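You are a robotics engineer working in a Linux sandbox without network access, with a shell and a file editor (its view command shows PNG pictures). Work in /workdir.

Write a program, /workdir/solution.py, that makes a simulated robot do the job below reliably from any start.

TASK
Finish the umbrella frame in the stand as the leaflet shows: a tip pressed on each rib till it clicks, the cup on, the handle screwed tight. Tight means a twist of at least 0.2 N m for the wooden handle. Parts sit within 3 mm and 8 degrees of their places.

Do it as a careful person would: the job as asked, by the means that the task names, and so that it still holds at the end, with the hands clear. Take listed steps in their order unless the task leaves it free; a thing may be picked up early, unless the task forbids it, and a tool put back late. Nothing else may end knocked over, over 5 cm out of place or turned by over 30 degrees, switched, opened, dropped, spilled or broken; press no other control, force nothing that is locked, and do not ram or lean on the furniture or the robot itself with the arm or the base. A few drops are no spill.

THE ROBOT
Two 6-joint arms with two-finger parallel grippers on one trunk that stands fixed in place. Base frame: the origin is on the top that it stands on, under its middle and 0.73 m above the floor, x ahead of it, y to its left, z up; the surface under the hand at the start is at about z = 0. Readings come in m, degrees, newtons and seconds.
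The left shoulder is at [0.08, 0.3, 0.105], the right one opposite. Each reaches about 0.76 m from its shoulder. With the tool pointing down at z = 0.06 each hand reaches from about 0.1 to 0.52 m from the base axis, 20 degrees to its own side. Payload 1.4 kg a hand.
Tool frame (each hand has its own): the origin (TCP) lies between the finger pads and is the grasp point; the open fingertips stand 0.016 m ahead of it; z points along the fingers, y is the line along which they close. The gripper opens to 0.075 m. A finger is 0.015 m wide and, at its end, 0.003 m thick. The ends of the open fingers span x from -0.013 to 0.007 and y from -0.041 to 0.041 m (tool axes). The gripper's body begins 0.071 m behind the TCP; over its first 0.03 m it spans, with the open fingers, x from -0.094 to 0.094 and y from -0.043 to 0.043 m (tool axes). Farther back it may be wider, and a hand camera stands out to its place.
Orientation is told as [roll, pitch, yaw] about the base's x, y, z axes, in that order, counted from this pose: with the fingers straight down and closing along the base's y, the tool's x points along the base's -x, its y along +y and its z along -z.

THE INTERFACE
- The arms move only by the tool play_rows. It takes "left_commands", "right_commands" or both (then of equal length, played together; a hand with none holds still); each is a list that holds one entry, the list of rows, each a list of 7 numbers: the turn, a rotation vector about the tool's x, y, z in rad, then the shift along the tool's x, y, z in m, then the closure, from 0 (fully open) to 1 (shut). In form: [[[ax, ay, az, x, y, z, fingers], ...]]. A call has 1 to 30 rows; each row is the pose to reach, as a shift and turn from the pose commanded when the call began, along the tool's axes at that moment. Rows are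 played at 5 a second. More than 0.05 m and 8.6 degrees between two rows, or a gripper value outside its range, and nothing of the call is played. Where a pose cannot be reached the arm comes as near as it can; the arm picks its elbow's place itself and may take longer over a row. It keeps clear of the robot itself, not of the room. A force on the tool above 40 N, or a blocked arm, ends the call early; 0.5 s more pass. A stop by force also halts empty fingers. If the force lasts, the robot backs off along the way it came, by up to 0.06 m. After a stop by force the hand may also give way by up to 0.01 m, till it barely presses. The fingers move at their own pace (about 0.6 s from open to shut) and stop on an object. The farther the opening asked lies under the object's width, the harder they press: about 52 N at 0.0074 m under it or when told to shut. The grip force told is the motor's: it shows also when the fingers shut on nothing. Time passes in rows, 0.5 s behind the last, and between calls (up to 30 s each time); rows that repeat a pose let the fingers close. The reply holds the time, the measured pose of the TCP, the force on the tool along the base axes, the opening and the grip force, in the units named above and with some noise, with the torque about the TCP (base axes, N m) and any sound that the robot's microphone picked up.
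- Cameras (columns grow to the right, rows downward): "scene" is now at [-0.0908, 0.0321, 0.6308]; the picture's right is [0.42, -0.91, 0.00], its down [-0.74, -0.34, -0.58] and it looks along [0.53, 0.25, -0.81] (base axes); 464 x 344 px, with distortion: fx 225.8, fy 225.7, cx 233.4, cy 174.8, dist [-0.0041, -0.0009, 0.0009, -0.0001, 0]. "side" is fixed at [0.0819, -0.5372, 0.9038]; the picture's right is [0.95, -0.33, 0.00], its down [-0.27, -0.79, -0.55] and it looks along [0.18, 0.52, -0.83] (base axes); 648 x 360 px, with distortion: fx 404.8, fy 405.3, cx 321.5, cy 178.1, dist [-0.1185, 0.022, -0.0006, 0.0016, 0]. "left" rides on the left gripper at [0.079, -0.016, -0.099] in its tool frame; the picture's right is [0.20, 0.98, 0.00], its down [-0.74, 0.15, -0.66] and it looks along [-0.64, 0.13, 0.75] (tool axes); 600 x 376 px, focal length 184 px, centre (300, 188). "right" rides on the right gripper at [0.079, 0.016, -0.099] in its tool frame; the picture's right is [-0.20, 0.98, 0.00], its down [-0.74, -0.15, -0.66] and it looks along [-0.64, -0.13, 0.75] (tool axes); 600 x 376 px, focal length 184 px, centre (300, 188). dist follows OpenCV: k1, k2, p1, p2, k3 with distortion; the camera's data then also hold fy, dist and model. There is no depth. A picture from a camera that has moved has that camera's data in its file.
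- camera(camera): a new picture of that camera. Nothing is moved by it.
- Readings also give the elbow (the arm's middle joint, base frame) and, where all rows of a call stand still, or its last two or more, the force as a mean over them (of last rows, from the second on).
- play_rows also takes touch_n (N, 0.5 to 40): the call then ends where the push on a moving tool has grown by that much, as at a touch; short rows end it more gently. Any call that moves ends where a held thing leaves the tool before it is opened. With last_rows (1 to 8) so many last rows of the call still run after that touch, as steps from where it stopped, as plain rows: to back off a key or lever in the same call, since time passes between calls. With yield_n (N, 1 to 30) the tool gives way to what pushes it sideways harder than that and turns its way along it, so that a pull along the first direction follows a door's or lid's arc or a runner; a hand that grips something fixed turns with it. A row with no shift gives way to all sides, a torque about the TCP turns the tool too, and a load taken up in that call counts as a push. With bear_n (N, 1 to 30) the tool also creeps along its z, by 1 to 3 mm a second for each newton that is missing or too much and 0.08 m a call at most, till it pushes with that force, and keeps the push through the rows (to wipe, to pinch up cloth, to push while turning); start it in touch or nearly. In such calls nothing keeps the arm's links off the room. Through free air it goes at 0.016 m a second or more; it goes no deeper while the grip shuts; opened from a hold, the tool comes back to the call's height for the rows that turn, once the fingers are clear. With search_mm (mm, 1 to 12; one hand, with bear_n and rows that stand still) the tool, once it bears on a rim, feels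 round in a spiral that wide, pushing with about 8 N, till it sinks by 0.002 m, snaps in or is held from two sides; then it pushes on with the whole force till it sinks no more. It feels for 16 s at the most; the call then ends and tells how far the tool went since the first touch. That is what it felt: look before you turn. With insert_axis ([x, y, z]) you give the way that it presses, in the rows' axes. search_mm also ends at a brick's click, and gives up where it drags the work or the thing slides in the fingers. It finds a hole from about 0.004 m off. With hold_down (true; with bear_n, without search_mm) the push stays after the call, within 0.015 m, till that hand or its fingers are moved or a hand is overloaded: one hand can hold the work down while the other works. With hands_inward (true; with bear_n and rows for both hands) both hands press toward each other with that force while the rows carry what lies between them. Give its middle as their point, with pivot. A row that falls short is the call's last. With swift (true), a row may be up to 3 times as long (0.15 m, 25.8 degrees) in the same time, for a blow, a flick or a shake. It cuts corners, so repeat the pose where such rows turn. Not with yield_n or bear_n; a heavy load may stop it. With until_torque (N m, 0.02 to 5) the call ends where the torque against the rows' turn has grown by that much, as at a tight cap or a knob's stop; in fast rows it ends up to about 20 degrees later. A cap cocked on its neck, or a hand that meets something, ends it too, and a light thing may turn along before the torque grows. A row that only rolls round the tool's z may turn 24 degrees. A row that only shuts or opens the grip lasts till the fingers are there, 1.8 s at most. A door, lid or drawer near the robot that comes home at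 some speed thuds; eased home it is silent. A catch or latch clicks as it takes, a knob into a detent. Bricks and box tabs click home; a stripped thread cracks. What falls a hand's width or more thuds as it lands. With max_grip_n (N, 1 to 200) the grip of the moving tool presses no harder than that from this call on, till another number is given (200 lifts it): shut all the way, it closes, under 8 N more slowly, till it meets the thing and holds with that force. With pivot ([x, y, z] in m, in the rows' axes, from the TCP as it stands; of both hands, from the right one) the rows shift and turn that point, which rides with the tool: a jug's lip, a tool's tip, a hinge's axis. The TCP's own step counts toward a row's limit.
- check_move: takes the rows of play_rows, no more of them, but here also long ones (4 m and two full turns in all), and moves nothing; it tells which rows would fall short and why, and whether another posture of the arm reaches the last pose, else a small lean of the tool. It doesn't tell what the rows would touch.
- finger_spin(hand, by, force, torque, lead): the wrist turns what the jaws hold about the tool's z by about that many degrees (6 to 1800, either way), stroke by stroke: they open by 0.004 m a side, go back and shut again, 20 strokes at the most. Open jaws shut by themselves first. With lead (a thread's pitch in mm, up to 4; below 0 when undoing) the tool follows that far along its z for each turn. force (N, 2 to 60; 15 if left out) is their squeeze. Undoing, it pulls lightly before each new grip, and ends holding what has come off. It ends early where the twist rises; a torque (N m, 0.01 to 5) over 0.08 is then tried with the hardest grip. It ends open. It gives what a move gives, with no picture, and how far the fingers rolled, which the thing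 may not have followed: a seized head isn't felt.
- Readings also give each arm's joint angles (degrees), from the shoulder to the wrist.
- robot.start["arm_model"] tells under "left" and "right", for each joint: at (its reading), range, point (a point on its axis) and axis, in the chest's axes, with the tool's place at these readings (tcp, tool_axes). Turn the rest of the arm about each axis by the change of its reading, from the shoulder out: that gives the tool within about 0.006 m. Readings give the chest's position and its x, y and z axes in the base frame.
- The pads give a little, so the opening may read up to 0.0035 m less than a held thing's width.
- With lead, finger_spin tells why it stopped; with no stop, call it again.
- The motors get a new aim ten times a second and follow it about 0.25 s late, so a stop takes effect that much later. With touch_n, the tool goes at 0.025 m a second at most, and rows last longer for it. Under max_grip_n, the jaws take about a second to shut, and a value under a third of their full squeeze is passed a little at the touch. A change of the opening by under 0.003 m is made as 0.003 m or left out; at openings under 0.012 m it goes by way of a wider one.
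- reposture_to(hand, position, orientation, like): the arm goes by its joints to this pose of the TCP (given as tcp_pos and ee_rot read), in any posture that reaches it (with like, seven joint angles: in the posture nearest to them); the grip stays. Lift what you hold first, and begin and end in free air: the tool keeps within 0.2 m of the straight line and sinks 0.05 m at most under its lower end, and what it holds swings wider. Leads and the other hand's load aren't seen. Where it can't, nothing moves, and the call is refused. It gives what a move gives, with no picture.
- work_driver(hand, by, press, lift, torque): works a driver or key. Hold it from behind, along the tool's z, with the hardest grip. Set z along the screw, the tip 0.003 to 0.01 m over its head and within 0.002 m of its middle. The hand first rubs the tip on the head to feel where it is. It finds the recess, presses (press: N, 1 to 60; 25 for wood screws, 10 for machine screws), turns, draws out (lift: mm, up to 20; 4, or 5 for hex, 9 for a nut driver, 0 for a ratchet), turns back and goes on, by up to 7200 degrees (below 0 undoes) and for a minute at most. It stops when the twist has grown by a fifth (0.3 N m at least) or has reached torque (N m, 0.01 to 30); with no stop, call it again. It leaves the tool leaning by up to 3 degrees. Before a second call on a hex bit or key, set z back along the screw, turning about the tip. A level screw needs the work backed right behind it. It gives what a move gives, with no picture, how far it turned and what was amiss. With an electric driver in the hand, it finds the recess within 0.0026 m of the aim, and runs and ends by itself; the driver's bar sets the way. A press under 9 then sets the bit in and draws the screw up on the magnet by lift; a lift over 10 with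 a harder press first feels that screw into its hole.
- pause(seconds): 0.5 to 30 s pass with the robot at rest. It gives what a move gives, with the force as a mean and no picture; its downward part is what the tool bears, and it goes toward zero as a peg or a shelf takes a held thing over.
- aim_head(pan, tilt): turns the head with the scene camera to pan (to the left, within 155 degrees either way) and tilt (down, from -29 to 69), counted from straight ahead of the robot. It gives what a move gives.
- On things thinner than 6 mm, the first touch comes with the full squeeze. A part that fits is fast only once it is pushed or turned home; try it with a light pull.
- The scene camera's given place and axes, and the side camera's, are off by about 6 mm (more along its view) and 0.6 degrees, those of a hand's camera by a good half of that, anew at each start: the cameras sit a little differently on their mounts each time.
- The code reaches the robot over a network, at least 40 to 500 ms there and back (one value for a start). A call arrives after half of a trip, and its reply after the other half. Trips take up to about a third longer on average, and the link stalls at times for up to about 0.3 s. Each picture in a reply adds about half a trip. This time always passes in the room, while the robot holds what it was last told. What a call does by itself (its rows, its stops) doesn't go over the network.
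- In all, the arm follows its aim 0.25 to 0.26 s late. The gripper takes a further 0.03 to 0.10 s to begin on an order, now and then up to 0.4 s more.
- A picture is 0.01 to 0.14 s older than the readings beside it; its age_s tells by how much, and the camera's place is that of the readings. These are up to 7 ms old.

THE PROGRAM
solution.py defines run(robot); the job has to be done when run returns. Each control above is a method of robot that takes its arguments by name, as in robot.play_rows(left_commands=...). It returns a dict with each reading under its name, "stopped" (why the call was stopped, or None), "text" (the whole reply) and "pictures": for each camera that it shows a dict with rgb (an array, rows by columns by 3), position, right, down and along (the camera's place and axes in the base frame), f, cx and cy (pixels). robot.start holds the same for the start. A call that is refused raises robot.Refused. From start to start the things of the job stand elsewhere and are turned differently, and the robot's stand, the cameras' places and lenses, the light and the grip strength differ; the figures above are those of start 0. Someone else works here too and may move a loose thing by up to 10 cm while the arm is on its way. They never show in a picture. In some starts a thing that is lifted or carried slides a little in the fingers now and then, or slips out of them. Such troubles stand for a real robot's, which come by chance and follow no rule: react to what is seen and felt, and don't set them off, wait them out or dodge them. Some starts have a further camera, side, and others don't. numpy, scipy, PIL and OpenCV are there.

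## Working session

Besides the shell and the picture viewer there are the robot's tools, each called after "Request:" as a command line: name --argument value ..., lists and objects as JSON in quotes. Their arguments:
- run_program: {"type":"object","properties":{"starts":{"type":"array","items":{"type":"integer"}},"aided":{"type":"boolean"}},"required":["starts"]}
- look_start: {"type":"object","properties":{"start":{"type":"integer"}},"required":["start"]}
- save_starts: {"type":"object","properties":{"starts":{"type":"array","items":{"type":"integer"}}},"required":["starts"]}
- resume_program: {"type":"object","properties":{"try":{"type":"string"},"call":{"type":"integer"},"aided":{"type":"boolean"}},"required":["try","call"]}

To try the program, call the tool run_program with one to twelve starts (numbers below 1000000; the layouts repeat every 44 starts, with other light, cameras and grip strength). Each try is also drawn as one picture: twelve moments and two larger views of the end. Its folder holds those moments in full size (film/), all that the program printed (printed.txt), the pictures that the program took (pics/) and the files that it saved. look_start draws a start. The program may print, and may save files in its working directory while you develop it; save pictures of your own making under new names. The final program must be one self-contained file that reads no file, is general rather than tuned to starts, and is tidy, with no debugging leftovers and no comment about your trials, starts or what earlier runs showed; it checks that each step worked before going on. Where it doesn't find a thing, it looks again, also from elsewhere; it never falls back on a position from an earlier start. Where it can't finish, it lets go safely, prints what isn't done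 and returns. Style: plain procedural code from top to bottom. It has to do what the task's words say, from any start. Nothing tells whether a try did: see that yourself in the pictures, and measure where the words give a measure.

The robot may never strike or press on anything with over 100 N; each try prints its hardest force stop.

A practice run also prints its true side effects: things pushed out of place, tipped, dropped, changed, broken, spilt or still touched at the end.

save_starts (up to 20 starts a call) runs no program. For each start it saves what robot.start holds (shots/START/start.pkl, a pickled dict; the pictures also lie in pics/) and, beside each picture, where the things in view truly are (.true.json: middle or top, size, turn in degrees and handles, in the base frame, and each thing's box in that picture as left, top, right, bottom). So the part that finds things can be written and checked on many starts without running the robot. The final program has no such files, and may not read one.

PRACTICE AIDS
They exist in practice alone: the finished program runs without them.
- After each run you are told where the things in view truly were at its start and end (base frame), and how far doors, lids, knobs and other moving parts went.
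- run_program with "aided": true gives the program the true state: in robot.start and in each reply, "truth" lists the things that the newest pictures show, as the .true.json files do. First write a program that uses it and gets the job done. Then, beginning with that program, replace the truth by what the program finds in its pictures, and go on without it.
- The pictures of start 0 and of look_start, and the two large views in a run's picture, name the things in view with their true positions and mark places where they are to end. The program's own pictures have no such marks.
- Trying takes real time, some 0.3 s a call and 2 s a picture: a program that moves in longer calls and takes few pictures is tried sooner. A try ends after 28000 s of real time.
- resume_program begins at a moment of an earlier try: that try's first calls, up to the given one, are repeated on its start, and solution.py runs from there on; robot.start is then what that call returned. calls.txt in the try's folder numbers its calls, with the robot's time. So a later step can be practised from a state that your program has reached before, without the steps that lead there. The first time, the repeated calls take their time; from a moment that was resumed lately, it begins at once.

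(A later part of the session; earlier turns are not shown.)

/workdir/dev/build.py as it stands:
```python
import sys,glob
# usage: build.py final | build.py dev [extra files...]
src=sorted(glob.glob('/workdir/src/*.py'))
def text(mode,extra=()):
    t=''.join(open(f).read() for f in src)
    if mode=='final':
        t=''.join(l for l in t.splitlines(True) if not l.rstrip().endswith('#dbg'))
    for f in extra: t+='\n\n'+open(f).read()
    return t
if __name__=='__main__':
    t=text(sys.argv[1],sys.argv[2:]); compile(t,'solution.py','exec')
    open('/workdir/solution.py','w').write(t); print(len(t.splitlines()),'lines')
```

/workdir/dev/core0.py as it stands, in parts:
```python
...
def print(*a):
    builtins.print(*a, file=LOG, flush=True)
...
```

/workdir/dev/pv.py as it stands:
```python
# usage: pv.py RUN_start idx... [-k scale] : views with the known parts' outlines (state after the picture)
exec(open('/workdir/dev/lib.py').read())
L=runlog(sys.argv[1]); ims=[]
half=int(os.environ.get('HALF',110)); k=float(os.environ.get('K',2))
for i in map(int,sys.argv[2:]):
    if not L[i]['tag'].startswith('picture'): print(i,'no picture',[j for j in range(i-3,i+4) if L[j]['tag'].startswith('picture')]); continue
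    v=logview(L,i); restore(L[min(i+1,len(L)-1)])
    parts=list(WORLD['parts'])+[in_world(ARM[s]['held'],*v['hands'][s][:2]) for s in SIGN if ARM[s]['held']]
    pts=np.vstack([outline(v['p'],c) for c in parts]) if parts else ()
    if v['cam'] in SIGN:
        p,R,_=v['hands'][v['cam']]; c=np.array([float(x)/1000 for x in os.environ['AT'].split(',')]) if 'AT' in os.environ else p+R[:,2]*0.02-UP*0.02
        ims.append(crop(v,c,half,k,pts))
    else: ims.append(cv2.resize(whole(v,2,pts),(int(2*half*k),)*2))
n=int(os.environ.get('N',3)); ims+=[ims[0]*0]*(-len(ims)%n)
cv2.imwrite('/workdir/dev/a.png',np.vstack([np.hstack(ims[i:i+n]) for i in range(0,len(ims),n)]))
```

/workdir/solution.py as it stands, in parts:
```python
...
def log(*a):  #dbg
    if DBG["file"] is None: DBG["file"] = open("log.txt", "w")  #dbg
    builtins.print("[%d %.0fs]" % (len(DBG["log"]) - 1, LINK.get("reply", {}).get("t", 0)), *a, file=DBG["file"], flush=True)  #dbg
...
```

Request:
run_program --starts '[40,84,128,86]' --aided true

```text
start 40: the program ran to its end; ended at 1535 s after 919 calls; force stops 0; side effects: none; picture: runs/058_start40/film.png
truly, at the start (base frame, m): silver tip cup middle [0.281, -0.217, 0.008], turned 83.0 degrees; red rib tip middle [0.55, 0.032, 0.005], turned -64.0 degrees; red rib tip middle [0.362, 0.25, 0.026], turned -90.0 degrees; red rib tip middle [0.362, 0.19, 0.026], turned -90.0 degrees; red rib tip middle [0.412, 0.25, 0.026], turned -90.0 degrees; red rib tip middle [0.412, 0.19, 0.026], turned -90.0 degrees; red rib tip middle [0.231, 0.014, 0.005], turned -9.0 degrees; red rib tip middle [0.47, 0.005, 0.005], turned -80.0 degrees; wooden handle middle [0.495, -0.133, 0.015], turned -12.0 degrees; tip board middle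 [0.387, 0.22, 0.01], turned -90.0 degrees; handle board middle [0.387, -0.17, 0.012], turned -90.0 degrees; tipping leaflet middle [0.622, -0.222, 0.133], turned -90.0 degrees; frame stand middle [0.387, 0.02, 0.105], turned -90.0 degrees
truly, at the end (base frame, m): silver tip cup middle [0.387, 0.02, 0.186], turned 86.0 degrees; red rib tip middle [0.387, 0.08, 0.186], turned 98.0 degrees; red rib tip middle [0.344, -0.022, 0.186], turned -159.0 degrees; red rib tip middle [0.429, -0.023, 0.186], turned -127.0 degrees; red rib tip middle [0.447, 0.019, 0.186], turned -127.0 degrees; red rib tip middle [0.43, 0.062, 0.186], turned -127.0 degrees; red rib tip middle [0.386, -0.04, 0.186], turned -138.0 degrees; red rib tip middle [0.327, 0.02, 0.186], turned -155.0 degrees; red rib tip middle [0.345, 0.063, 0.186], turned 71.0 degrees; wooden handle middle [0.387, 0.02, 0.225], turned 157.0 degrees
Handle tightened; the twist read 0.46 N m.
The frame is finished.

start 84: the program ran to its end; ended at 1542 s after 818 calls; force stops 1, the hardest at 40 N; side effects: none; picture: runs/058_start84/film.png
truly, at the start (base frame, m): silver tip cup middle [0.281, -0.217, 0.008], turned 83.0 degrees; red rib tip middle [0.217, 0.255, 0.005], turned 57.0 degrees; red rib tip middle [0.55, 0.032, 0.005], turned -64.0 degrees; red rib tip middle [0.362, 0.25, 0.026], turned -90.0 degrees; red rib tip middle [0.362, 0.19, 0.026], turned -90.0 degrees; red rib tip middle [0.412, 0.25, 0.026], turned -90.0 degrees; red rib tip middle [0.412, 0.19, 0.026], turned -90.0 degrees; red rib tip middle [0.47, 0.005, 0.005], turned -80.0 degrees; wooden handle middle [0.495, -0.133, 0.015], turned -12.0 degrees; tip board middle [0.387, 0.22, 0.01], turned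 -90.0 degrees; handle board middle [0.387, -0.17, 0.012], turned -90.0 degrees; tipping leaflet middle [0.622, -0.222, 0.133], turned -90.0 degrees; frame stand middle [0.387, 0.02, 0.105], turned -90.0 degrees
truly, at the end (base frame, m): silver tip cup middle [0.281, -0.217, 0.008], turned 83.0 degrees; red rib tip middle [0.369, 0.09, 0.186], turned 123.0 degrees; red rib tip middle [0.337, -0.016, 0.186], turned -154.0 degrees; red rib tip middle [0.381, -0.029, 0.186], turned -178.0 degrees; red rib tip middle [0.435, 0.037, 0.186], turned -120.0 degrees; red rib tip middle [0.413, 0.077, 0.186], turned -121.0 degrees; red rib tip middle [0.422, -0.007, 0.186], turned -120.0 degrees; red rib tip middle [0.315, 0.024, 0.186], turned -141.0 degrees; red rib tip middle [0.461, 0.034, 0.005], turned 108.0 degrees; wooden handle middle [0.495, -0.134, 0.015], turned -12.0 degrees
Not done: 1 of the tips; the cup; the handle; screwing the handle tight.

start 128: the program ran to its end; ended at 2080 s after 948 calls; force stops 0; side effects: none; picture: runs/058_start128/film.png
truly, at the start (base frame, m): silver tip cup middle [0.281, -0.217, 0.008], turned 83.0 degrees; red rib tip middle [0.217, 0.255, 0.005], turned 57.0 degrees; red rib tip middle [0.55, 0.032, 0.005], turned -64.0 degrees; red rib tip middle [0.362, 0.25, 0.026], turned -90.0 degrees; red rib tip middle [0.362, 0.19, 0.026], turned -90.0 degrees; red rib tip middle [0.412, 0.25, 0.026], turned -90.0 degrees; red rib tip middle [0.412, 0.19, 0.026], turned -90.0 degrees; red rib tip middle [0.231, 0.014, 0.005], turned -9.0 degrees; red rib tip middle [0.47, 0.005, 0.005], turned -80.0 degrees; wooden handle middle [0.495, -0.133, 0.015], turned -12.0 degrees; tip board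 middle [0.387, 0.22, 0.01], turned -90.0 degrees; handle board middle [0.387, -0.17, 0.012], turned -90.0 degrees; tipping leaflet middle [0.622, -0.222, 0.133], turned -90.0 degrees; frame stand middle [0.387, 0.02, 0.105], turned -90.0 degrees
truly, at the end (base frame, m): silver tip cup middle [0.281, -0.217, 0.008], turned 83.0 degrees; red rib tip middle [0.376, 0.087, 0.186], turned 119.0 degrees; red rib tip middle [0.335, 0.067, 0.186], turned 66.0 degrees; red rib tip middle [0.419, 0.071, 0.186], turned -124.0 degrees; red rib tip middle [0.439, 0.029, 0.186], turned -34.0 degrees; red rib tip middle [0.381, -0.033, 0.186], turned -46.0 degrees; red rib tip middle [0.423, -0.014, 0.186], turned -34.0 degrees; red rib tip middle [0.319, 0.024, 0.186], turned -139.0 degrees; red rib tip middle [0.462, 0.01, 0.005], turned 91.0 degrees; wooden handle middle [0.495, -0.133, 0.015], turned -12.0 degrees
Not done: 1 of the tips; the cup; the handle; screwing the handle tight.

start 86: the program ran to its end; ended at 1190 s after 684 calls; force stops 0; side effects: none; picture: runs/058_start86/film.png
truly, at the start (base frame, m): silver tip cup middle [0.226, 0.056, 0.008], turned -71.0 degrees; red rib tip middle [0.245, 0.18, 0.005], turned -54.0 degrees; red rib tip middle [0.193, 0.071, 0.005], turned 33.0 degrees; red rib tip middle [0.312, 0.3, 0.026], turned -90.0 degrees; red rib tip middle [0.312, 0.24, 0.026], turned -90.0 degrees; red rib tip middle [0.362, 0.3, 0.026], turned -90.0 degrees; red rib tip middle [0.362, 0.24, 0.026], turned -90.0 degrees; red rib tip middle [0.578, 0.104, 0.005], turned -80.0 degrees; red rib tip middle [0.428, -0.007, 0.005], turned -108.0 degrees; wooden handle middle [0.424, 0.132, 0.015], turned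 167.0 degrees; tip board middle [0.337, 0.27, 0.01], turned -90.0 degrees; tipping leaflet middle [0.574, -0.191, 0.133], turned -90.0 degrees; frame stand middle [0.337, 0.07, 0.105], turned -90.0 degrees; handle board middle [0.326, -0.09, 0.012], turned -106.0 degrees
truly, at the end (base frame, m): silver tip cup middle [0.334, 0.075, 0.186], turned -30.0 degrees; red rib tip middle [0.288, 0.036, 0.186], turned -93.0 degrees; red rib tip middle [0.34, 0.134, 0.186], turned 137.0 degrees; red rib tip middle [0.328, 0.015, 0.186], turned -143.0 degrees; red rib tip middle [0.372, 0.028, 0.186], turned -131.0 degrees; red rib tip middle [0.394, 0.069, 0.186], turned -57.0 degrees; red rib tip middle [0.38, 0.113, 0.186], turned -132.0 degrees; red rib tip middle [0.296, 0.121, 0.186], turned 107.0 degrees; red rib tip middle [0.274, 0.08, 0.186], turned 139.0 degrees; wooden handle middle [0.334, 0.074, 0.225], turned 136.0 degrees
Handle tightened; the twist read 0.52 N m.
The frame is finished.
```

```bash
cd /workdir; cp dev/bak/solution_057.py solution.py; cd dev; for s in 40 84 128; do echo "#### $s"; P="PLAN|PICK|=== MOUNTED|LOST|SEARCH|SET DOWN|NO WAY|NUDGE|Error|REFUSED|STOP|STAND|between|come down" W=165 ./sm2 058 $s | awk '/MOUNTED/{n++} n>=7' | cut -c1-165 | head -n 62; done
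```

```text
#### 40
[390] === MOUNTED tip 5
[390] PLAN tip [471. 3. 5.] yaw 12 s0.72 f0.45 err [-1.7 -1.2 -0. ] 86 None value 0.00
[401] NUDGE tip [473. 6. 5.] yaw 13 s0.55 f0.38 err [0.5 1.3 0.1] 86 left 0.05 [ 17.5 -30.3 0. ] [0. 0. 1.]
[412] come down True [ 0.1 0. -1.2] [1.0, 2.0, 4.4]
[415] PLAN tip [487. -19. 5.] yaw 13 s0.55 f0.38 err [14.5 -7. 0.1] 85 right value 0.03
[425] NUDGE tip [469. -12. 5.] yaw -8 s0.75 f0.56 err [-3.3 -0.1 0. ] 85 left -0.3 [-15.3 -12.9 0. ] [0. 0. 1.]
[435] come down True [-0.7 -0.4 -0.6] [-2.0, 2.5, 4.2]
[438] PLAN tip [457. -22. 5.] yaw -8 s0.75 f0.56 err [-11.6 2.6 0. ] 85 None value 0.00
[446] NUDGE tip [466. -25. 5.] yaw -19 s0.78 f0.53 err [-3. 0. 0.] 85 right -0.8 [-10.4 -59.1 0. ] [0. 0. 1.]
[454] come down True [-0.1 -0.2 2.2] [-1.8, -3.3, 5.3]
[457] PLAN tip [457. -72. 5.] yaw -19 s0.78 f0.53 err [ -5.4 -10.2 0. ] 86 right value 0.09
[463] PLAN tip [460. -60. 5.] yaw -16 s0.82 f0.56 err [-3.1 1.5 -0.1] 86 right value 0.04
[469] PICK tip [459. -61. 5.] yaw -15 s0.82 f0.52 err [-4. 1. -0.1] 86 right m0.12 d0.07 skew 13 lean 99 open 18.1 back False
[479] come down True [-1.6 -0. 0.8] [-2.3, -2.1, 7.3]
[480] between: miss [ 0.6 -1.2 -0.4]
[514] === MOUNTED tip 3
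[514] PLAN cup [ 283. -217. 8.] yaw 0 tilt 0 s0.78 f0.00 err [-0.8 0.5 0. ] 0 right value 1.01
[520] PICK cup [ 282. -217. 8.] yaw -73 tilt 1 s0.76 f0.37 err [-1.7 0.3 -0.3] 0 right m1.01 d1.01 skew 0 lean 40 open 60.0 back True
[533] come down True [-0. -0.3 0.7] [-9.3, -3.7, 14.3]
[534] between: miss [ 0.1 -0.8 -0.2]
[562] === MOUNTED cup stud
[562] PLAN handle [ 494. -134. 15.] yaw -104 s0.74 f0.38 err [-3.3 0.1 -0.4] 87 right value 0.67
[568] PICK handle [ 496. -135. 15.] yaw -104 s0.73 f0.37 err [-1.7 -1. -0.4] 87 right m0.61 d0.61 skew 13 lean 81 open 54.5 back True
[579] come down True [-0.1 0.8 -0.1] [-0.9, -1.9, 6.0]
[580] between: miss [ 1. -0.8 0.1]
[613] === MOUNTED handle stud
[641] STOP stopped in row 4 (right hand): the torque grew by the amount asked; the commanded pose is now the measured one []
[679] STOP stopped in row 4 (right hand): the torque grew by the amount asked; the commanded pose is now the measured one []
[713] STOP stopped in row 3 (right hand): the torque grew by the amount asked; the commanded pose is now the measured one []
[749] STOP stopped in row 4 (right hand): the torque grew by the amount asked; the commanded pose is now the measured one []
[794] STOP stopped in row 3 (right hand): the torque grew by the amount asked; the commanded pose is now the measured one []
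[835] STOP stopped in row 3 (right hand): the torque grew by the amount asked; the commanded pose is now the measured one []
[871] STOP stopped in row 3 (right hand): the torque grew by the amount asked; the commanded pose is now the measured one []
[907] STOP stopped in row 2 (right hand): the torque grew by the amount asked; the commanded pose is now the measured one []
#### 84
[435] === MOUNTED tip 5
[435] PLAN tip [474. 4. 5.] yaw 11 s0.72 f0.31 err [-0.7 -0.5 0. ] 85 None value 0.00
[446] NUDGE tip [475. 6. 5.] yaw 11 s0.57 f0.29 err [0.4 0.9 0.1] 85 left 0.19 [ 17.5 -30.3 0. ] [0. 0. 1.]
[455] come down True [-0.6 -0.6 -1.1] [0.4, 2.7, 4.4]
[458] PLAN tip [489. -19. 5.] yaw 11 s0.57 f0.29 err [18.4 -5.3 0.1] 85 right value 0.03
[466] PLAN tip [470. -18. 9.] yaw 8 tilt 113 s0.66 f0.34 err [-0.9 -4.1 3.7] 85 right value 0.01
[472] NUDGE tip [470. -13. 5.] yaw -23 s0.62 f0.30 err [-0.4 0.4 0.1] 85 left -0.69 [-15.3 -12.9 0. ] [0. 0. 1.]
[481] come down True [ 0.3 -0.7 -1. ] [-1.6, 1.7, 3.9]
[484] PLAN tip [458. -23. 5.] yaw -23 s0.62 f0.30 err [-9.6 -3.8 0.1] 86 None value 0.00
[492] NUDGE tip [466. -18. 5.] yaw -29 s0.67 f0.34 err [-2.3 1.8 0.1] 86 right -1.74 [-15.3 -12.9 0. ] [0. 0. 1.]
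[501] come down True [-0.5 -0.6 2.8] [-1.1, -3.0, 6.4]
[504] PLAN tip [453. -28. 5.] yaw -29 s0.67 f0.34 err [-12.6 -7.4 0.1] 85 None value 0.00
[510] PICK tip [463. -22. 12.] yaw -20 tilt 110 s0.69 f0.32 err [-2.7 -1.6 7.5] 85 right m0.34 d0.00 skew 90 lean -145 open 48.6 back False
[521] come down True [-0.6 -1.9 2. ] [0.5, -3.1, 7.9]
[522] between: miss [-1.1 1.2 -3.6]
[528] come down True [-0.1 -2.7 -0.5] [-2.0, -3.4, 6.0]
[529] between: miss [-1.3 0.9 -3.5]
[535] come down True [-0.1 -2.6 0.2] [-2.4, -2.9, 5.4]
[536] between: miss [-1.8 1.3 -3.2]
[537] STOP stopped in row 2 (right hand): the force on the tool passed its limit at 40 N (the readings are from after the stop); the commanded pose is now the measur
[540] PLAN tip [463. -22. 12.] yaw -20 tilt 110 s0.69 f0.32 err [-14.7 2.4 7.5] 85 right value 0.02
[547] NUDGE tip [463. -17. 8.] yaw -6 tilt 105 s0.60 f0.40 err [-14.9 7.5 2.6] 85 right -1.21 [ 3.5 19.7 0. ] [0. 0. 1.]
[555] come down True [0.4 0.6 0.4] [-3.4, -1.9, 4.9]
[558] PLAN tip [466. -1. 8.] yaw -6 tilt 105 s0.60 f0.40 err [-14.1 14.3 2.6] 85 None value 0.00
[569] NUDGE tip [468. -6. 5.] yaw -11 s0.46 f0.31 err [-11.6 9.3 0.1] 85 left -0.24 [-10. -17.3 0. ] [0. 0. 1.]
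[580] come down True [ 0.8 -1.4 -1. ] [-1.9, 1.9, 3.8]
[583] PLAN tip [460. -20. 5.] yaw -11 s0.46 f0.31 err [-14.6 9.4 0.1] 86 None value 0.00
[591] NUDGE tip [460. -22. 11.] yaw -21 s0.66 f0.32 err [-14.9 6.9 5.8] 86 right -0.86 [ 3.5 19.7 0. ] [0. 0. 1.]
[599] come down True [-0.3 -0.2 0.2] [-2.7, -2.6, 5.3]
[602] PLAN tip [463. -7. 11.] yaw -21 s0.66 f0.32 err [-15.1 10.6 5.8] 85 None value 0.00
[612] PICK tip [464. -5. 17.] yaw -29 tilt 124 s0.53 f0.31 err [-14. 12.1 11.6] 85 right m0.26 d0.00 skew 78 lean 125 open 48.2 back False
[621] come down True [ 1.2 -3.2 2. ] [-0.2, -2.6, 7.6]
[622] between: miss [-7.6 -2. 2.3]
[628] come down True [-0.5 -0.3 0.2] [-0.6, -2.0, 5.2]
[629] between: miss [-2. 1.6 2.2]
[633] PLAN tip [464. -5. 17.] yaw -29 tilt 124 s0.53 f0.31 err [-20. -13.9 11.6] 85 right value 0.02
[641] PLAN tip [468. 17. 14.] yaw 3 tilt 113 s0.59 f0.21 err [-15.6 8.6 9.3] 85 None value 0.00
[649] NUDGE tip [468. 16. 14.] yaw 1 tilt 108 s0.48 f0.28 err [-15.8 7.4 8.7] 85 left -0.24 [ -3.5 -19.7 0. ] [0. 0. 1.]
[657] come down True [ 0.7 -1.4 -1.5] [-1.5, 2.5, 4.5]
[660] PLAN tip [465. 0. 14.] yaw 1 tilt 108 s0.48 f0.28 err [-14.6 6.7 8.7] 85 None value 0.00
[670] PICK tip [466. 4. 18.] yaw -22 tilt 126 s0.55 f0.26 err [-13.3 10.2 13.2] 85 right m0.08 d0.00 skew 78 lean 135 open 48.2 back False
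[679] come down True [ 1.6 -3.8 1.8] [-3.9, -5.4, 7.3]
[680] between: miss [-3.9 0.9 -7.4]
[686] come down True [ 0.3 -4.6 -0.1] [-4.6, -5.1, 6.8]
[687] between: miss [-2.1 3.9 -6. ]
[693] come down True [ 2. -4.3 -0.2] [-3.1, -5.4, 7.8]
[694] between: miss [-4.6 2.9 -5.2]
[698] PLAN tip [466. 4. 18.] yaw -22 tilt 126 s0.55 f0.26 err [-11.3 -19.8 13.2] 86 right value 0.01
[708] PLAN tip [462. 33. 14.] yaw 29 tilt 131 s0.44 f0.28 err [-15.5 9.3 8.7] 86 None value 0.00
[716] PLAN tip [462. 37. 14.] yaw 17 tilt 138 s0.44 f0.25 err [-16.2 13.1 9.4] 86 None value 0.00
[722] PLAN tip [462. 37. 14.] yaw 17 tilt 137 s0.44 f0.26 err [-15.9 13.7 9.3] 86 None value 0.00
[728] PLAN tip [462. 37. 14.] yaw 16 tilt 132 s0.44 f0.27 err [-16.2 13.3 8.9] 86 None value 0.00
[734] PLAN tip [462. 38. 14.] yaw 12 tilt 133 s0.45 f0.25 err [-16.3 14.6 8.9] 86 None value 0.00
[740] PLAN tip [462. 38. 14.] yaw 14 tilt 132 s0.45 f0.25 err [-16. 14.4 8.8] 86 None value 0.00
[746] PLAN tip [462. 36. 16.] yaw -168 tilt 61 s0.60 f0.22 err [-15.3 12.3 11. ] 86 None value 0.00
[752] PLAN tip [461. 38. 17.] yaw 19 tilt 116 s0.59 f0.23 err [-16.7 13.9 12.2] 86 None value 0.00
[758] PLAN tip [461. 37. 17.] yaw 19 tilt 113 s0.59 f0.23 err [-16.6 13.3 11.7] 86 None value 0.00
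[764] PLAN tip [461. 38. 14.] yaw 12 tilt 133 s0.45 f0.26 err [-16.4 14.5 8.9] 86 None value 0.00
[770] PLAN tip [462. 37. 14.] yaw 18 tilt 137 s0.45 f0.26 err [-15.8 13.6 9.3] 86 None value 0.00
[776] PLAN tip [462. 38. 14.] yaw 11 tilt 132 s0.44 f0.26 err [-16.3 14.3 8.8] 86 None value 0.00
[782] PLAN tip [460. 39. 17.] yaw 18 tilt 116 s0.62 f0.25 err [-18.1 15. 12.2] 86 None value 0.00
[788] PLAN tip [462. 38. 14.] yaw 12 tilt 131 s0.45 f0.27 err [-16.1 14.6 8.7] 86 None value 0.00
#### 128
[438] === MOUNTED tip 3
[438] PLAN tip [472. 4. 5.] yaw 13 s0.72 f0.32 err [-1.9 -0.6 -0.1] 85 None value 0.00
[446] NUDGE tip [472. 3. 5.] yaw 15 s0.50 f0.30 err [-2.9 -1.7 0. ] 85 left -0.01 [ 6.1 -34.5 0. ] [0. 0. 1.]
[457] come down True [-0.5 -0.8 -0.7] [-3.2, 1.7, 1.7]
[460] PLAN tip [476. -24. 5.] yaw 15 s0.50 f0.30 err [10. -4.2 0. ] 86 right value 0.01
[468] NUDGE tip [464. -19. 5.] yaw -31 s0.74 f0.30 err [-3. 1.4 0.2] 86 right -2.1 [-15.3 -12.9 0. ] [0. 0. 1.]
[479] come down True [-1. -0.1 2.2] [-3.2, -3.5, 5.4]
[482] PLAN tip [451. -29. 5.] yaw -31 s0.74 f0.30 err [-14.2 -6.9 0.2] 85 None value 0.00
[488] NUDGE tip [463. -22. 5.] yaw -33 s0.73 f0.30 err [-2.5 0.6 0.1] 85 right -1.71 [-10. -17.3 0. ] [0. 0. 1.]
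[497] come down True [ 0. -0.5 2.3] [-2.3, -3.2, 4.1]
[500] PLAN tip [455. -35. 5.] yaw -33 s0.73 f0.30 err [ -9.5 -13.2 0.1] 85 None value 0.00
[506] NUDGE tip [463. -20. 5.] yaw -33 s0.74 f0.34 err [-1.3 1.7 0.2] 85 right -2.01 [-10. -17.3 0. ] [0. 0. 1.]
[514] come down True [ 0.4 -0.4 2. ] [-0.9, -3.8, 5.0]
[517] PLAN tip [455. -34. 5.] yaw -33 s0.74 f0.34 err [ -9.3 -12.1 0.2] 85 None value 0.00
[523] NUDGE tip [462. -20. 5.] yaw -35 s0.74 f0.31 err [-2.3 1.7 0.1] 85 right -1.98 [ 3.5 19.7 0. ] [0. 0. 1.]
[534] come down True [ 0.2 -0.8 -0.2] [-3.4, -3.3, 4.8]
[537] PLAN tip [465. -5. 5.] yaw -35 s0.74 f0.31 err [-4.5 8.4 0.1] 86 None value 0.00
[547] PICK tip [466. -10. 14.] yaw -27 tilt 121 s0.54 f0.31 err [-3.1 3.7 8.9] 86 right m0.47 d0.00 skew 90 lean -135 open 40.6 back True
[557] come down True [0.9 0.3 1.1] [-2.2, -4.1, 6.0]
[558] between: miss [-5.5 2.2 -2.9]
[566] come down True [ 0.8 0.4 -0.1] [-3.3, -3.0, 6.3]
[567] between: miss [-4.4 4.7 -3.5]
[573] come down True [ 0.1 -0.7 0.1] [-3.8, -3.5, 5.2]
[574] between: miss [-3.9 3.6 -5.5]
[578] PLAN tip [466. -10. 14.] yaw -27 tilt 121 s0.54 f0.31 err [ 3.9 21.7 8.9] 85 right value 0.03
[584] NUDGE tip [459. -26. 5.] yaw -37 s0.51 f0.38 err [-3.4 5.2 0.2] 85 right -0.31 [ 3.5 19.7 0. ] [0. 0. 1.]
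[594] come down True [-0.4 0.2 -0.6] [-2.5, -2.7, 5.4]
[597] PLAN tip [462. -10. 5.] yaw -37 s0.51 f0.38 err [-5.6 11. 0.2] 85 None value 0.00
[603] NUDGE tip [464. -17. 5.] yaw -24 s0.67 f0.34 err [-3.7 4. 0.1] 85 right -2.08 [-15.3 -12.9 0. ] [0. 0. 1.]
[613] come down True [-1. -1.1 2. ] [-1.1, -3.3, 6.6]
[616] PLAN tip [452. -28. 5.] yaw -24 s0.67 f0.34 err [-15. -6.3 0.1] 85 None value 0.00
[622] PICK tip [461. -22. 12.] yaw -18 tilt 108 s0.65 f0.32 err [-5.4 -0.6 7.2] 85 right m0.03 d0.00 skew 90 lean -135 open 40.6 back False
[632] come down True [6.3 4.6 0. ] [-0.2, -0.6, 3.7]
[633] between: miss [-7.6 -4.1 1. ]
[640] come down True [4.6 3.4 0. ] [0.1, -0.3, 3.5]
[641] between: miss [-1.8 0.9 -2.4]
[642] STOP stopped in row 3 (right hand): the held thing left the tool; the commanded pose is now the measured one []
[645] PLAN tip [461. -22. 12.] yaw -18 tilt 108 s0.65 f0.32 err [-14.4 -16.6 7.2] 85 right value 0.00
[652] NUDGE tip [464. -4. 14.] yaw 3 tilt 111 s0.53 f0.23 err [-11.1 0.7 9.1] 85 left -0.28 [ -3.5 -19.7 0. ] [0. 0. 1.]
[661] come down True [ 0.2 -0.7 -0.3] [-0.8, 2.1, 4.2]
[664] PLAN tip [462. -20. 14.] yaw 3 tilt 111 s0.53 f0.23 err [-6.9 1.9 9.1] 85 right value 0.01
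[672] NUDGE tip [459. -20. 8.] yaw -2 tilt 107 s0.53 f0.31 err [-9.8 2.5 3. ] 85 right -1.46 [10. 17.3 0. ] [0. 0. 1.]
[681] come down True [-1.4 -0.8 -0.6] [-1.8, -3.9, 4.1]
[684] PLAN tip [467. -6. 8.] yaw -2 tilt 107 s0.53 f0.31 err [-4.8 7.4 3. ] 85 None value 0.00
[694] PLAN tip [462. -8. 5.] yaw 176 s0.45 f0.18 err [-9.1 5. 0.2] 85 None value 0.00
[700] NUDGE tip [462. -12. 5.] yaw 1 s0.44 f0.27 err [-9.3 1.6 0. ] 85 right -2.18 [-10. -17.3 0. ] [0. 0. 1.]
[708] come down True [-0.7 -1.3 2.5] [-2.3, -3.2, 5.8]
[711] PLAN tip [454. -25. 5.] yaw 1 s0.44 f0.27 err [-17.3 -12.2 0. ] 85 right value 0.05
[717] PLAN tip [463. -8. 5.] yaw 166 s0.50 f0.15 err [-8.9 5.1 0.1] 85 None value 0.00
[723] NUDGE tip [464. -6. 5.] yaw -12 s0.54 f0.20 err [-7.3 6.7 0.1] 85 left -0.17 [ -3.5 -19.7 0. ] [0. 0. 1.]
[731] come down True [ 1.7 -0.6 -0.3] [-0.4, 2.5, 3.1]
[734] PLAN tip [461. -22. 5.] yaw -12 s0.54 f0.20 err [-5.1 0.9 0.1] 86 None value 0.00
[742] NUDGE tip [456. -23. 14.] yaw -20 tilt 107 s0.65 f0.30 err [-10.6 0.3 9.5] 86 right -0.44 [10. 17.3 0. ] [0. 0. 1.]
[750] come down True [-0.2 0.3 -0.4] [0.4, -2.7, 5.6]
[753] PLAN tip [464. -9. 14.] yaw -20 tilt 107 s0.65 f0.30 err [-6.6 5.2 9.5] 85 None value 0.00
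[759] PLAN tip [460. -10. 14.] yaw -18 tilt 99 s0.48 f0.23 err [-10. 3.7 8.5] 85 None value 0.00
[765] PICK tip [459. -15. 15.] yaw 3 tilt 116 s0.56 f0.19 err [-11.2 -1.2 9.7] 85 right m0.01 d0.00 skew 66 lean 135 open 47.0 back False
[777] come down True [ 0. -2.3 1.2] [0.4, -2.0, 7.0]
[778] between: miss [-0.9 1.5 -3.2]
[785] come down True [ 0.3 -1.3 0.1] [-2.3, -2.4, 6.5]
[786] between: miss [-2.2 1.4 -2.3]
[792] come down True [ 0.3 -0.1 0.1] [-1.7, -1.8, 5.1]
```

```bash
cd /workdir; sed -n 128,222p src/55_find.py; sed -n 140,184p src/40_see.py; cat dev/lib.py dev/f1.py
```

```text
    return np.array([(*(turn_onto(UP, axis) @ (0.0135 * heading(a) + UP * 0.0075)), 0.0055) for a in np.arange(12) * math.pi / 6])


def resting(kind, axis, middles):
    """The height of a part's middle where it rests with this axis on what is under it."""
    points = (skin(kind)[::2, ::4, :3].reshape(-1, 3) - UP * SHAPES[kind]["height"] / 2) @ turn_onto(UP, axis).T
    points = points[np.argsort(points[:, 2])]
    points = points[np.unique(np.round(points[:, :2] / SHAPES[kind]["height"] * 4) @ [1, 100], return_index=True)[1]]
    return (support_under(middles[:, None] + points) - points[:, 2]).max(1)


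def match_part(views, images, kind, seed):
    """The poses near a seed in which a resting part's silhouette best covers its colour, the best first."""
    shape = SHAPES[kind]
    step = 0.0012 if kind == "tip" else 0.0022
    half, reach = int(shape["height"] * 0.5 / step + 8), 11
    half += 6 * (kind == "cup")
    middles = level_grid(seed[:2] - reach * step, seed[:2] + reach * step, step).reshape(-1, 3)
    uneven, upright = support_under(seed + 0.04 * np.array(LYING[:20])).any(), [UP] if support_under(seed) < FOOT_H else []
    axes = STANDING if kind == "cup" else upright + LYING[:None if uneven else 20]
    placed = [middles + np.outer(resting(kind, axis, middles), UP) for axis in axes]
    scores, weight = np.zeros((len(axes), len(middles))), 0.05
    for view, image in zip(views, images):
        u = unit(np.cross(seed - view["p"], view["R"][:, 1]))
        frame = np.array([u, unit(np.cross(seed - view["p"], u))])
        size = half + 3 * reach
        plane = level_grid((-size, -size), (size + 0.5, size + 0.5), 1)[..., :2] * step
        shown = visible(view, (seed + plane @ frame)[::3, ::3]).repeat(3, 0).repeat(3, 1)[:2 * size + 1, :2 * size + 1]
        share = shown[size - half:size + half, size - half:size + half].mean()
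        if share < 0.3:
            continue
        patch = sample(image, project(view, seed + plane @ frame))
        inner, trust = plane[3 * reach:-3 * reach, 3 * reach:-3 * reach], min(1.0, 0.25 / norm(seed - view["p"]))
        weight += trust * share
        for i, axis in enumerate(axes):
            balls = skin_balls(kind, axis)
            out = (np.linalg.norm(inner[:, :, None] - balls[:, :3] @ frame.T, axis=3) - balls[:, 3]).min(2)
            within, rim = ramp(out, step / 2, -step / 2), ramp(out, -step / 2, step / 2) * (out < 3.5 * step)
            response = cv2.filter2D(patch * shown, -1, within / within.sum()) - cv2.filter2D(patch, -1, rim / rim.sum())
            response = (response + cv2.dilate(response, np.ones((5, 5), np.uint8))) / 2
            scores[i] += trust * sample(response, ((placed[i] - seed) @ frame.T / step + size)[:, ::-1])
    poses = []
    for axis, points, score in zip(axes, placed, scores / weight):
        if 0.1 < abs(axis[2]) < 0.95:
            uphill = unit(axis * [1, 1, 0]) * shape["height"] / 2 * (-2 if kind == "cup" else np.sign(axis[2]))
            score = score - 0.04 - 0.3 * (support_under(points + uphill, 0.002) <= support_under(points - uphill))
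        score = score - 0.3 * np.abs(points[:, 2] - points[:, 2].min())
        poses.append(dict(kind=kind, base=points[score.argmax()] - axis * shape["height"] / 2, axis=axis, score=float(score.max())))
    return sorted(poses, key=lambda pose: -pose["score"])


def on_table(views, spot):
    """Whether the table or a board shows on both sides of a spot."""
    ring = spot * [1, 1, 0] + 0.045 * np.array(LYING[:20])
    shown = np.max([visible(view, ring) * np.maximum(seen_as(view, "table", ring), seen_as(view, "board", ring)) for view in views], 0)
    return np.minimum(shown[:10], shown[10:]).max() > 0.4


def erase(view, image, balls):
    for *centre, radius in balls:
        depth = (centre - view["p"]) @ view["R"][:, 2]
        if depth > 0.03:
            pixel = np.clip(project(view, np.array(centre)), -1e4, 1e4).round().astype(int)
            cv2.circle(image, tuple(pixel), int((radius + 0.003) * view["f"][0] / depth + 1.5), 0, -1)


def find_parts(views, kind, low, high, most):
    """The parts of one kind that the views show within a rectangle of the table, each as a list of likely poses."""
    images = [colours(view)[kind].copy() for view in views]
    corner, (along, rising) = WORLD["leaflet"][0], leaflet_axes(WORLD["leaflet"][1])
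    paper = [(*(corner + s * along + h * rising), 0.007) for s in np.linspace(0.005, LEAFLET_WIDTH - 0.005, 42) for h in np.arange(0.005, 0.08, 0.01)]
    for view, image in zip(views, images) if kind == "cup" else ():
        erase(view, image, paper)
    step, size = (0.003, 0.003) if kind == "tip" else (0.005, 0.008)
    grid = level_grid(low, high, step)
    grid[..., 2] = support_under(grid) + {"tip": 0.006, "cup": 0.016, "handle": 0.015}[kind]
    pixels = [project(view, grid) for view in views]
    shown = [visible(view, grid[::2, ::2]).repeat(2, 0).repeat(2, 1)[:grid.shape[0], :grid.shape[1]] for view in views]
    untried, matched, found = grid[..., 0] < WORLD["wall"] - 0.02, 0, []
    for _ in range(50):
        evidence = sum(s * sample(image, uv) for s, image, uv in zip(shown, images, pixels)) / (sum(shown) + 0.2)
        evidence = cv2.morphologyEx(evidence.astype(np.float32), cv2.MORPH_TOPHAT, np.ones((11, 11), np.uint8))
        evidence = cv2.GaussianBlur(evidence, (0, 0), size / step) * untried
        if evidence.max() < 0.12 or matched == most + 6:
            break
        seed = grid.reshape(-1, 3)[evidence.argmax()]
        untried &= np.linalg.norm(grid - seed, axis=2) > 2.5 * size
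        if not on_table(views, seed):
            continue
        poses, matched = match_part(views, images, kind, seed), matched + 1
        if poses[0]["score"] > {"tip": 0.15, "cup": 0.25, "handle": 0.25}[kind]:
            found.append(poses)
            for view, image in zip(views, images):
                erase(view, image, skin_balls(kind, poses[0]["axis"]) + np.r_[middle_of(poses[0]), 0])
    return sorted(found, key=lambda poses: -poses[0]["score"])[:most]
    return np.array([np.r_[a + t * (b - a), unit(b - a), half_width] for t in np.linspace(0, 1, n)])


def stand_sites(eye):
    """The stand's edges as an eye sees them; the eye and the sites count from the middle of its foot."""
    a = np.radians(np.arange(2.5, 360, 5))
    circle = np.c_[np.cos(a), np.sin(a), 0 * a, -np.sin(a), np.cos(a), 0 * a, 0 * a]
    toward = circle[:, :3] @ eye
    near, far = (RING_TOP, RING_BOTTOM) if eye[2] > RING_BOTTOM else (RING_BOTTOM, RING_TOP)
    sites = [circle[shown] * [r, r, 1, 1, 1, 1, 1] + [0, 0, z, 0, 0, 0, 0] for r, z, shown in (
        (RING_OUT, near, (toward < RING_OUT) | (toward > RING_OUT + 0.02)), (RING_OUT, far, toward > RING_OUT),
        (RING_IN, near, (toward > RING_IN) | (toward < RING_IN - 0.02)), (RING_IN, far, toward < RING_IN - 0.02),
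        (FOOT_R, FOOT_H, toward < FOOT_R), (FOOT_R, 0.0, toward > FOOT_R))]
    for k in range(8):
        foot, bare = rib_spot(k), SHAPES["tip"]["seat"] if k in WORLD["tipped"] else RIB_TOP
        sites.append(line_sites(foot + UP * (RING_TOP + 0.003), foot + UP * (bare - 0.003), 4 if k in WORLD["tipped"] else 7, RIB_R))
    posts = [(spot, POST_R, 0.025, RING_BOTTOM - 0.01, 10) for spot in post_spots()]
    for foot, r, low, high, n in posts + [(0 * UP, SHAFT_R, 0.17, 0.182, 3)] * (not WORLD["on stud"]):
        across = unit(np.cross(UP, eye - foot)) * r
        sites += [line_sites(foot + s * across + UP * low, foot + s * across + UP * high, n) for s in (-1, 1)]
    sites = np.vstack(sites)
    hidden = np.zeros(len(sites), bool)
    for z in (RING_TOP, RING_BOTTOM):
        t = (z - eye[2]) / (sites[:, 2] - eye[2] + 1e-9)
        r = np.hypot(*(eye[:2] + t[:, None] * (sites[:, :2] - eye[:2])).T)
        hidden |= (t > 0) & (t < 0.93) & (r > RING_IN - 0.002) & (r < RING_OUT + 0.002)
    return sites[~hidden]


def fit_to_stand(view, stand, doubt):
    """The view with its camera placed by the stand's edges, and how well they fit."""
    view = moved(view, -stand)
    sites, directions, aim = stand_sites(view["p"]), edge_directions(view), UP * 0.15 - view["p"]
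    reach = int(view["f"][0] * 2.2 * math.hypot(doubt[1], doubt[0] / norm(aim))) + 3
    guesses = []
    for nearer, roll in itertools.product((-1.2, 0, 1.2), (-1.4, 0, 1.4) if doubt[1] > 0.02 else (0,)):
        guess = moved(view, unit(aim) * nearer * doubt[0], unit(aim) * roll * doubt[1])
        shift, score = best_shift(guess, directions, sites, reach)
        uv = project(guess, UP * 0.15)
        guesses.append((score, moved(guess, 0, np.cross(ray(guess, uv + shift), ray(guess, uv)))))
    guesses.sort(key=lambda g: -g[0])
    view, score = max((fit_view(g, view, stand_sites, doubt, (3, 2, 2, 1.5, 1, 1)) for _, g in guesses[:3]), key=lambda f: f[1])
    return moved(view, stand), score


import sys,os,glob,json
sys.path.insert(0,'/workdir/dev')
from sheet import sheet
from truths import things
for _f in sorted(glob.glob('/workdir/src/*.py')): exec(compile(open(_f).read(),_f,'exec'))
def log(*a): print(*a)
WORLD.update({"turn":0.0,"tipped":set(),"on stud":[],"parts":[],"boards":[]})
def runlog(run):
    return pickle.load(open(glob.glob(f'/workdir/runs/{run}*')[0]+'/log.pkl' if '_' not in run else f'/workdir/runs/{run}/log.pkl','rb'))
def restore(e):
    _restore(e)
    for a in ARM.values(): a.setdefault("trail",[])
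def _restore(e):
    a,w=pickle.loads(e['state']); ARM.clear(); ARM.update(a); WORLD.clear(); WORLD.update({"turn":0.0}); WORLD.update(w)
def logview(L,i):
    e=L[i]; c=list(e['pictures'])[0]; v=make_view(e['pictures'][c]); v['raw']=np.asarray(e['pictures'][c]['rgb']); v['cam']=v['camera']=c; v['n']=i; v['arms']=e.get('arms'); v['hands']=e.get('hands',{}); v['truth']=e.get('truth')
    if 'view' in e: v['p'],v['R']=e['view']; v['tool']=e['tool']; v['q']=e.get('q'); v['side']=c
    return v
def logviews(L): return {i:logview(L,i) for i,e in enumerate(L) if e['tag'].startswith('picture')}
def crop(v,c,half,k,pts=(),gamma=1.0,img=None,col=(0,255,255)):
    u=project(v,np.array(c)) if len(c)==3 else np.array(c,float)
    M=np.array([[k,0,-k*(u[0]-half)],[0,k,-k*(u[1]-half)]],float)
    img=v.get('raw',v['rgb']) if img is None else img
    im=cv2.warpAffine((255*np.clip(img[...,::-1]/255,0,1)**gamma).astype(np.uint8),M,(int(2*half*k),)*2,flags=cv2.INTER_CUBIC)
    if len(pts):
        for q in project(v,np.array(pts)[:,:3]): cv2.circle(im,tuple(((q-u+half)*k).round().astype(int)),1,col,-1)
    return cv2.rotate(im,cv2.ROTATE_180) if v.get('cam') in SIGN else im
def whole(v,k=1,pts=(),img=None):
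    img=v.get('raw',v['rgb']) if img is None else img
    im=cv2.resize(np.clip(img[...,::-1],0,255).astype(np.uint8),None,fx=k,fy=k,interpolation=cv2.INTER_CUBIC)
    if len(pts):
        for u in project(v,np.array(pts)[:,:3]): cv2.circle(im,tuple(np.clip((u+0.5)*k-0.5,-1e4,1e4).round().astype(int)),1,(0,255,255),-1)
    return cv2.rotate(im,cv2.ROTATE_180) if v.get('cam') in SIGN else im
def data(run):
    D=pickle.load(open(f'/workdir/dev/data/{run}.pkl','rb')); ARM.clear(); ARM.update(D['ARM']); WORLD.clear(); WORLD.update(D['WORLD'])
    for v in D['cal']+D['close']+[D['scene']]: v.update(rgb=cv2.GaussianBlur(v['raw'].astype(np.float32),(0,0),0.6),size=v['raw'].shape[:2],hands={},camera=v['cam'])
    WORLD['table']={}
    D['off']=WORLD['stand']-D['st']
    return D
RUNS=sorted((os.path.basename(f)[:-4] for f in glob.glob('/workdir/dev/data/*.pkl')),key=lambda r:int(r.split('start')[1]))
NAMES={'tip':'red rib tip','cup':'silver tip cup','handle':'wooden handle'}
# tips on the stand's foot: which have a pick or a push
exec(open('/workdir/dev/lib.py').read())
def log(*a): pass
import time
L=runlog('050_start65'); e=L[640]; reply=next(x for x in L[640::-1] if 'left_tcp_pos' in x); del L
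restore(e); LINK['reply']=reply
rng=np.random.default_rng(int(sys.argv[1])); st0=WORLD['stand'].copy(); W0=pickle.dumps(WORLD); res=[]
for n in range(int(sys.argv[2])):
    WORLD.update(pickle.loads(W0)); WORLD['installs']={}; WORLD['failed']=[]
    d=np.array([rng.choice([0.237,0.287,0.337,0.337,0.387,0.387]),rng.choice([-0.13,-0.08,-0.03,-0.03,0.02,0.07,0.12]),0])-st0
    if n==0: d=0*d
    WORLD['stand']=st0+d; WORLD['wall']+=d[0]; WORLD['leaflet']=(WORLD['leaflet'][0]+d,WORLD['leaflet'][1])
    for b in WORLD['boards']: b['centre']=b['centre']+d
    while True:
        r,a,yaw=math.sqrt(rng.uniform(0.022**2,0.066**2)),rng.uniform(-math.pi,math.pi),rng.uniform(0,2*math.pi)
        if n==0: r,a,yaw=0.0513,0.117,-161*DEG
        axis=LYING[0]@rz(-yaw); mid=WORLD['stand']+r*heading(a)+UP*0.0193
        part=dict(kind='tip',axis=axis,base=mid-axis*0.0135,score=0.7); WORLD['parts']=[part]
        if n==0 or gap(part_balls(part),obstacles(part,floor=False))>-0.002: break
    t=time.time(); pk=best_picks([part]); t1=time.time(); ps=pushes(part)
    res.append((bool(pk),bool(ps)))
    print(n,WORLD['stand'][:2].round(2),'r',round(r*1000),'a',round(a/DEG),'picks',len(pk),round(pk[0]['merit'],2) if pk else '', 'pushes',len(ps),(ps[0]['side'],round(ps[0]['merit'],2),mm(ps[0]['last']-ps[0]['first']),round(angle_between(ps[0]['R'][:,2],-UP)/DEG)) if ps else '',round(t1-t),round(time.time()-t1),flush=True)
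res=np.array(res); print(res.mean(0),res.any(1).mean())
```

```bash
cd /workdir/dev; python3 build.py dev >/dev/null; grep -n "picture" ../runs/058_start84/log.txt | head -n 0; AT=470,-5,10 HALF=70 K=2.6 N=4 python3 pv.py 058_start84 $(python3 - <<'E'
import pickle
L=pickle.load(open('/workdir/runs/058_start84/log.pkl','rb'))
L=L['log'] if isinstance(L,dict) else L
print(*[i for i in range(436,560) if L[i]['tag'].startswith('picture')][:16])
E
); cp bak/solution_057.py ../solution.py
```

```text
(no output)
```

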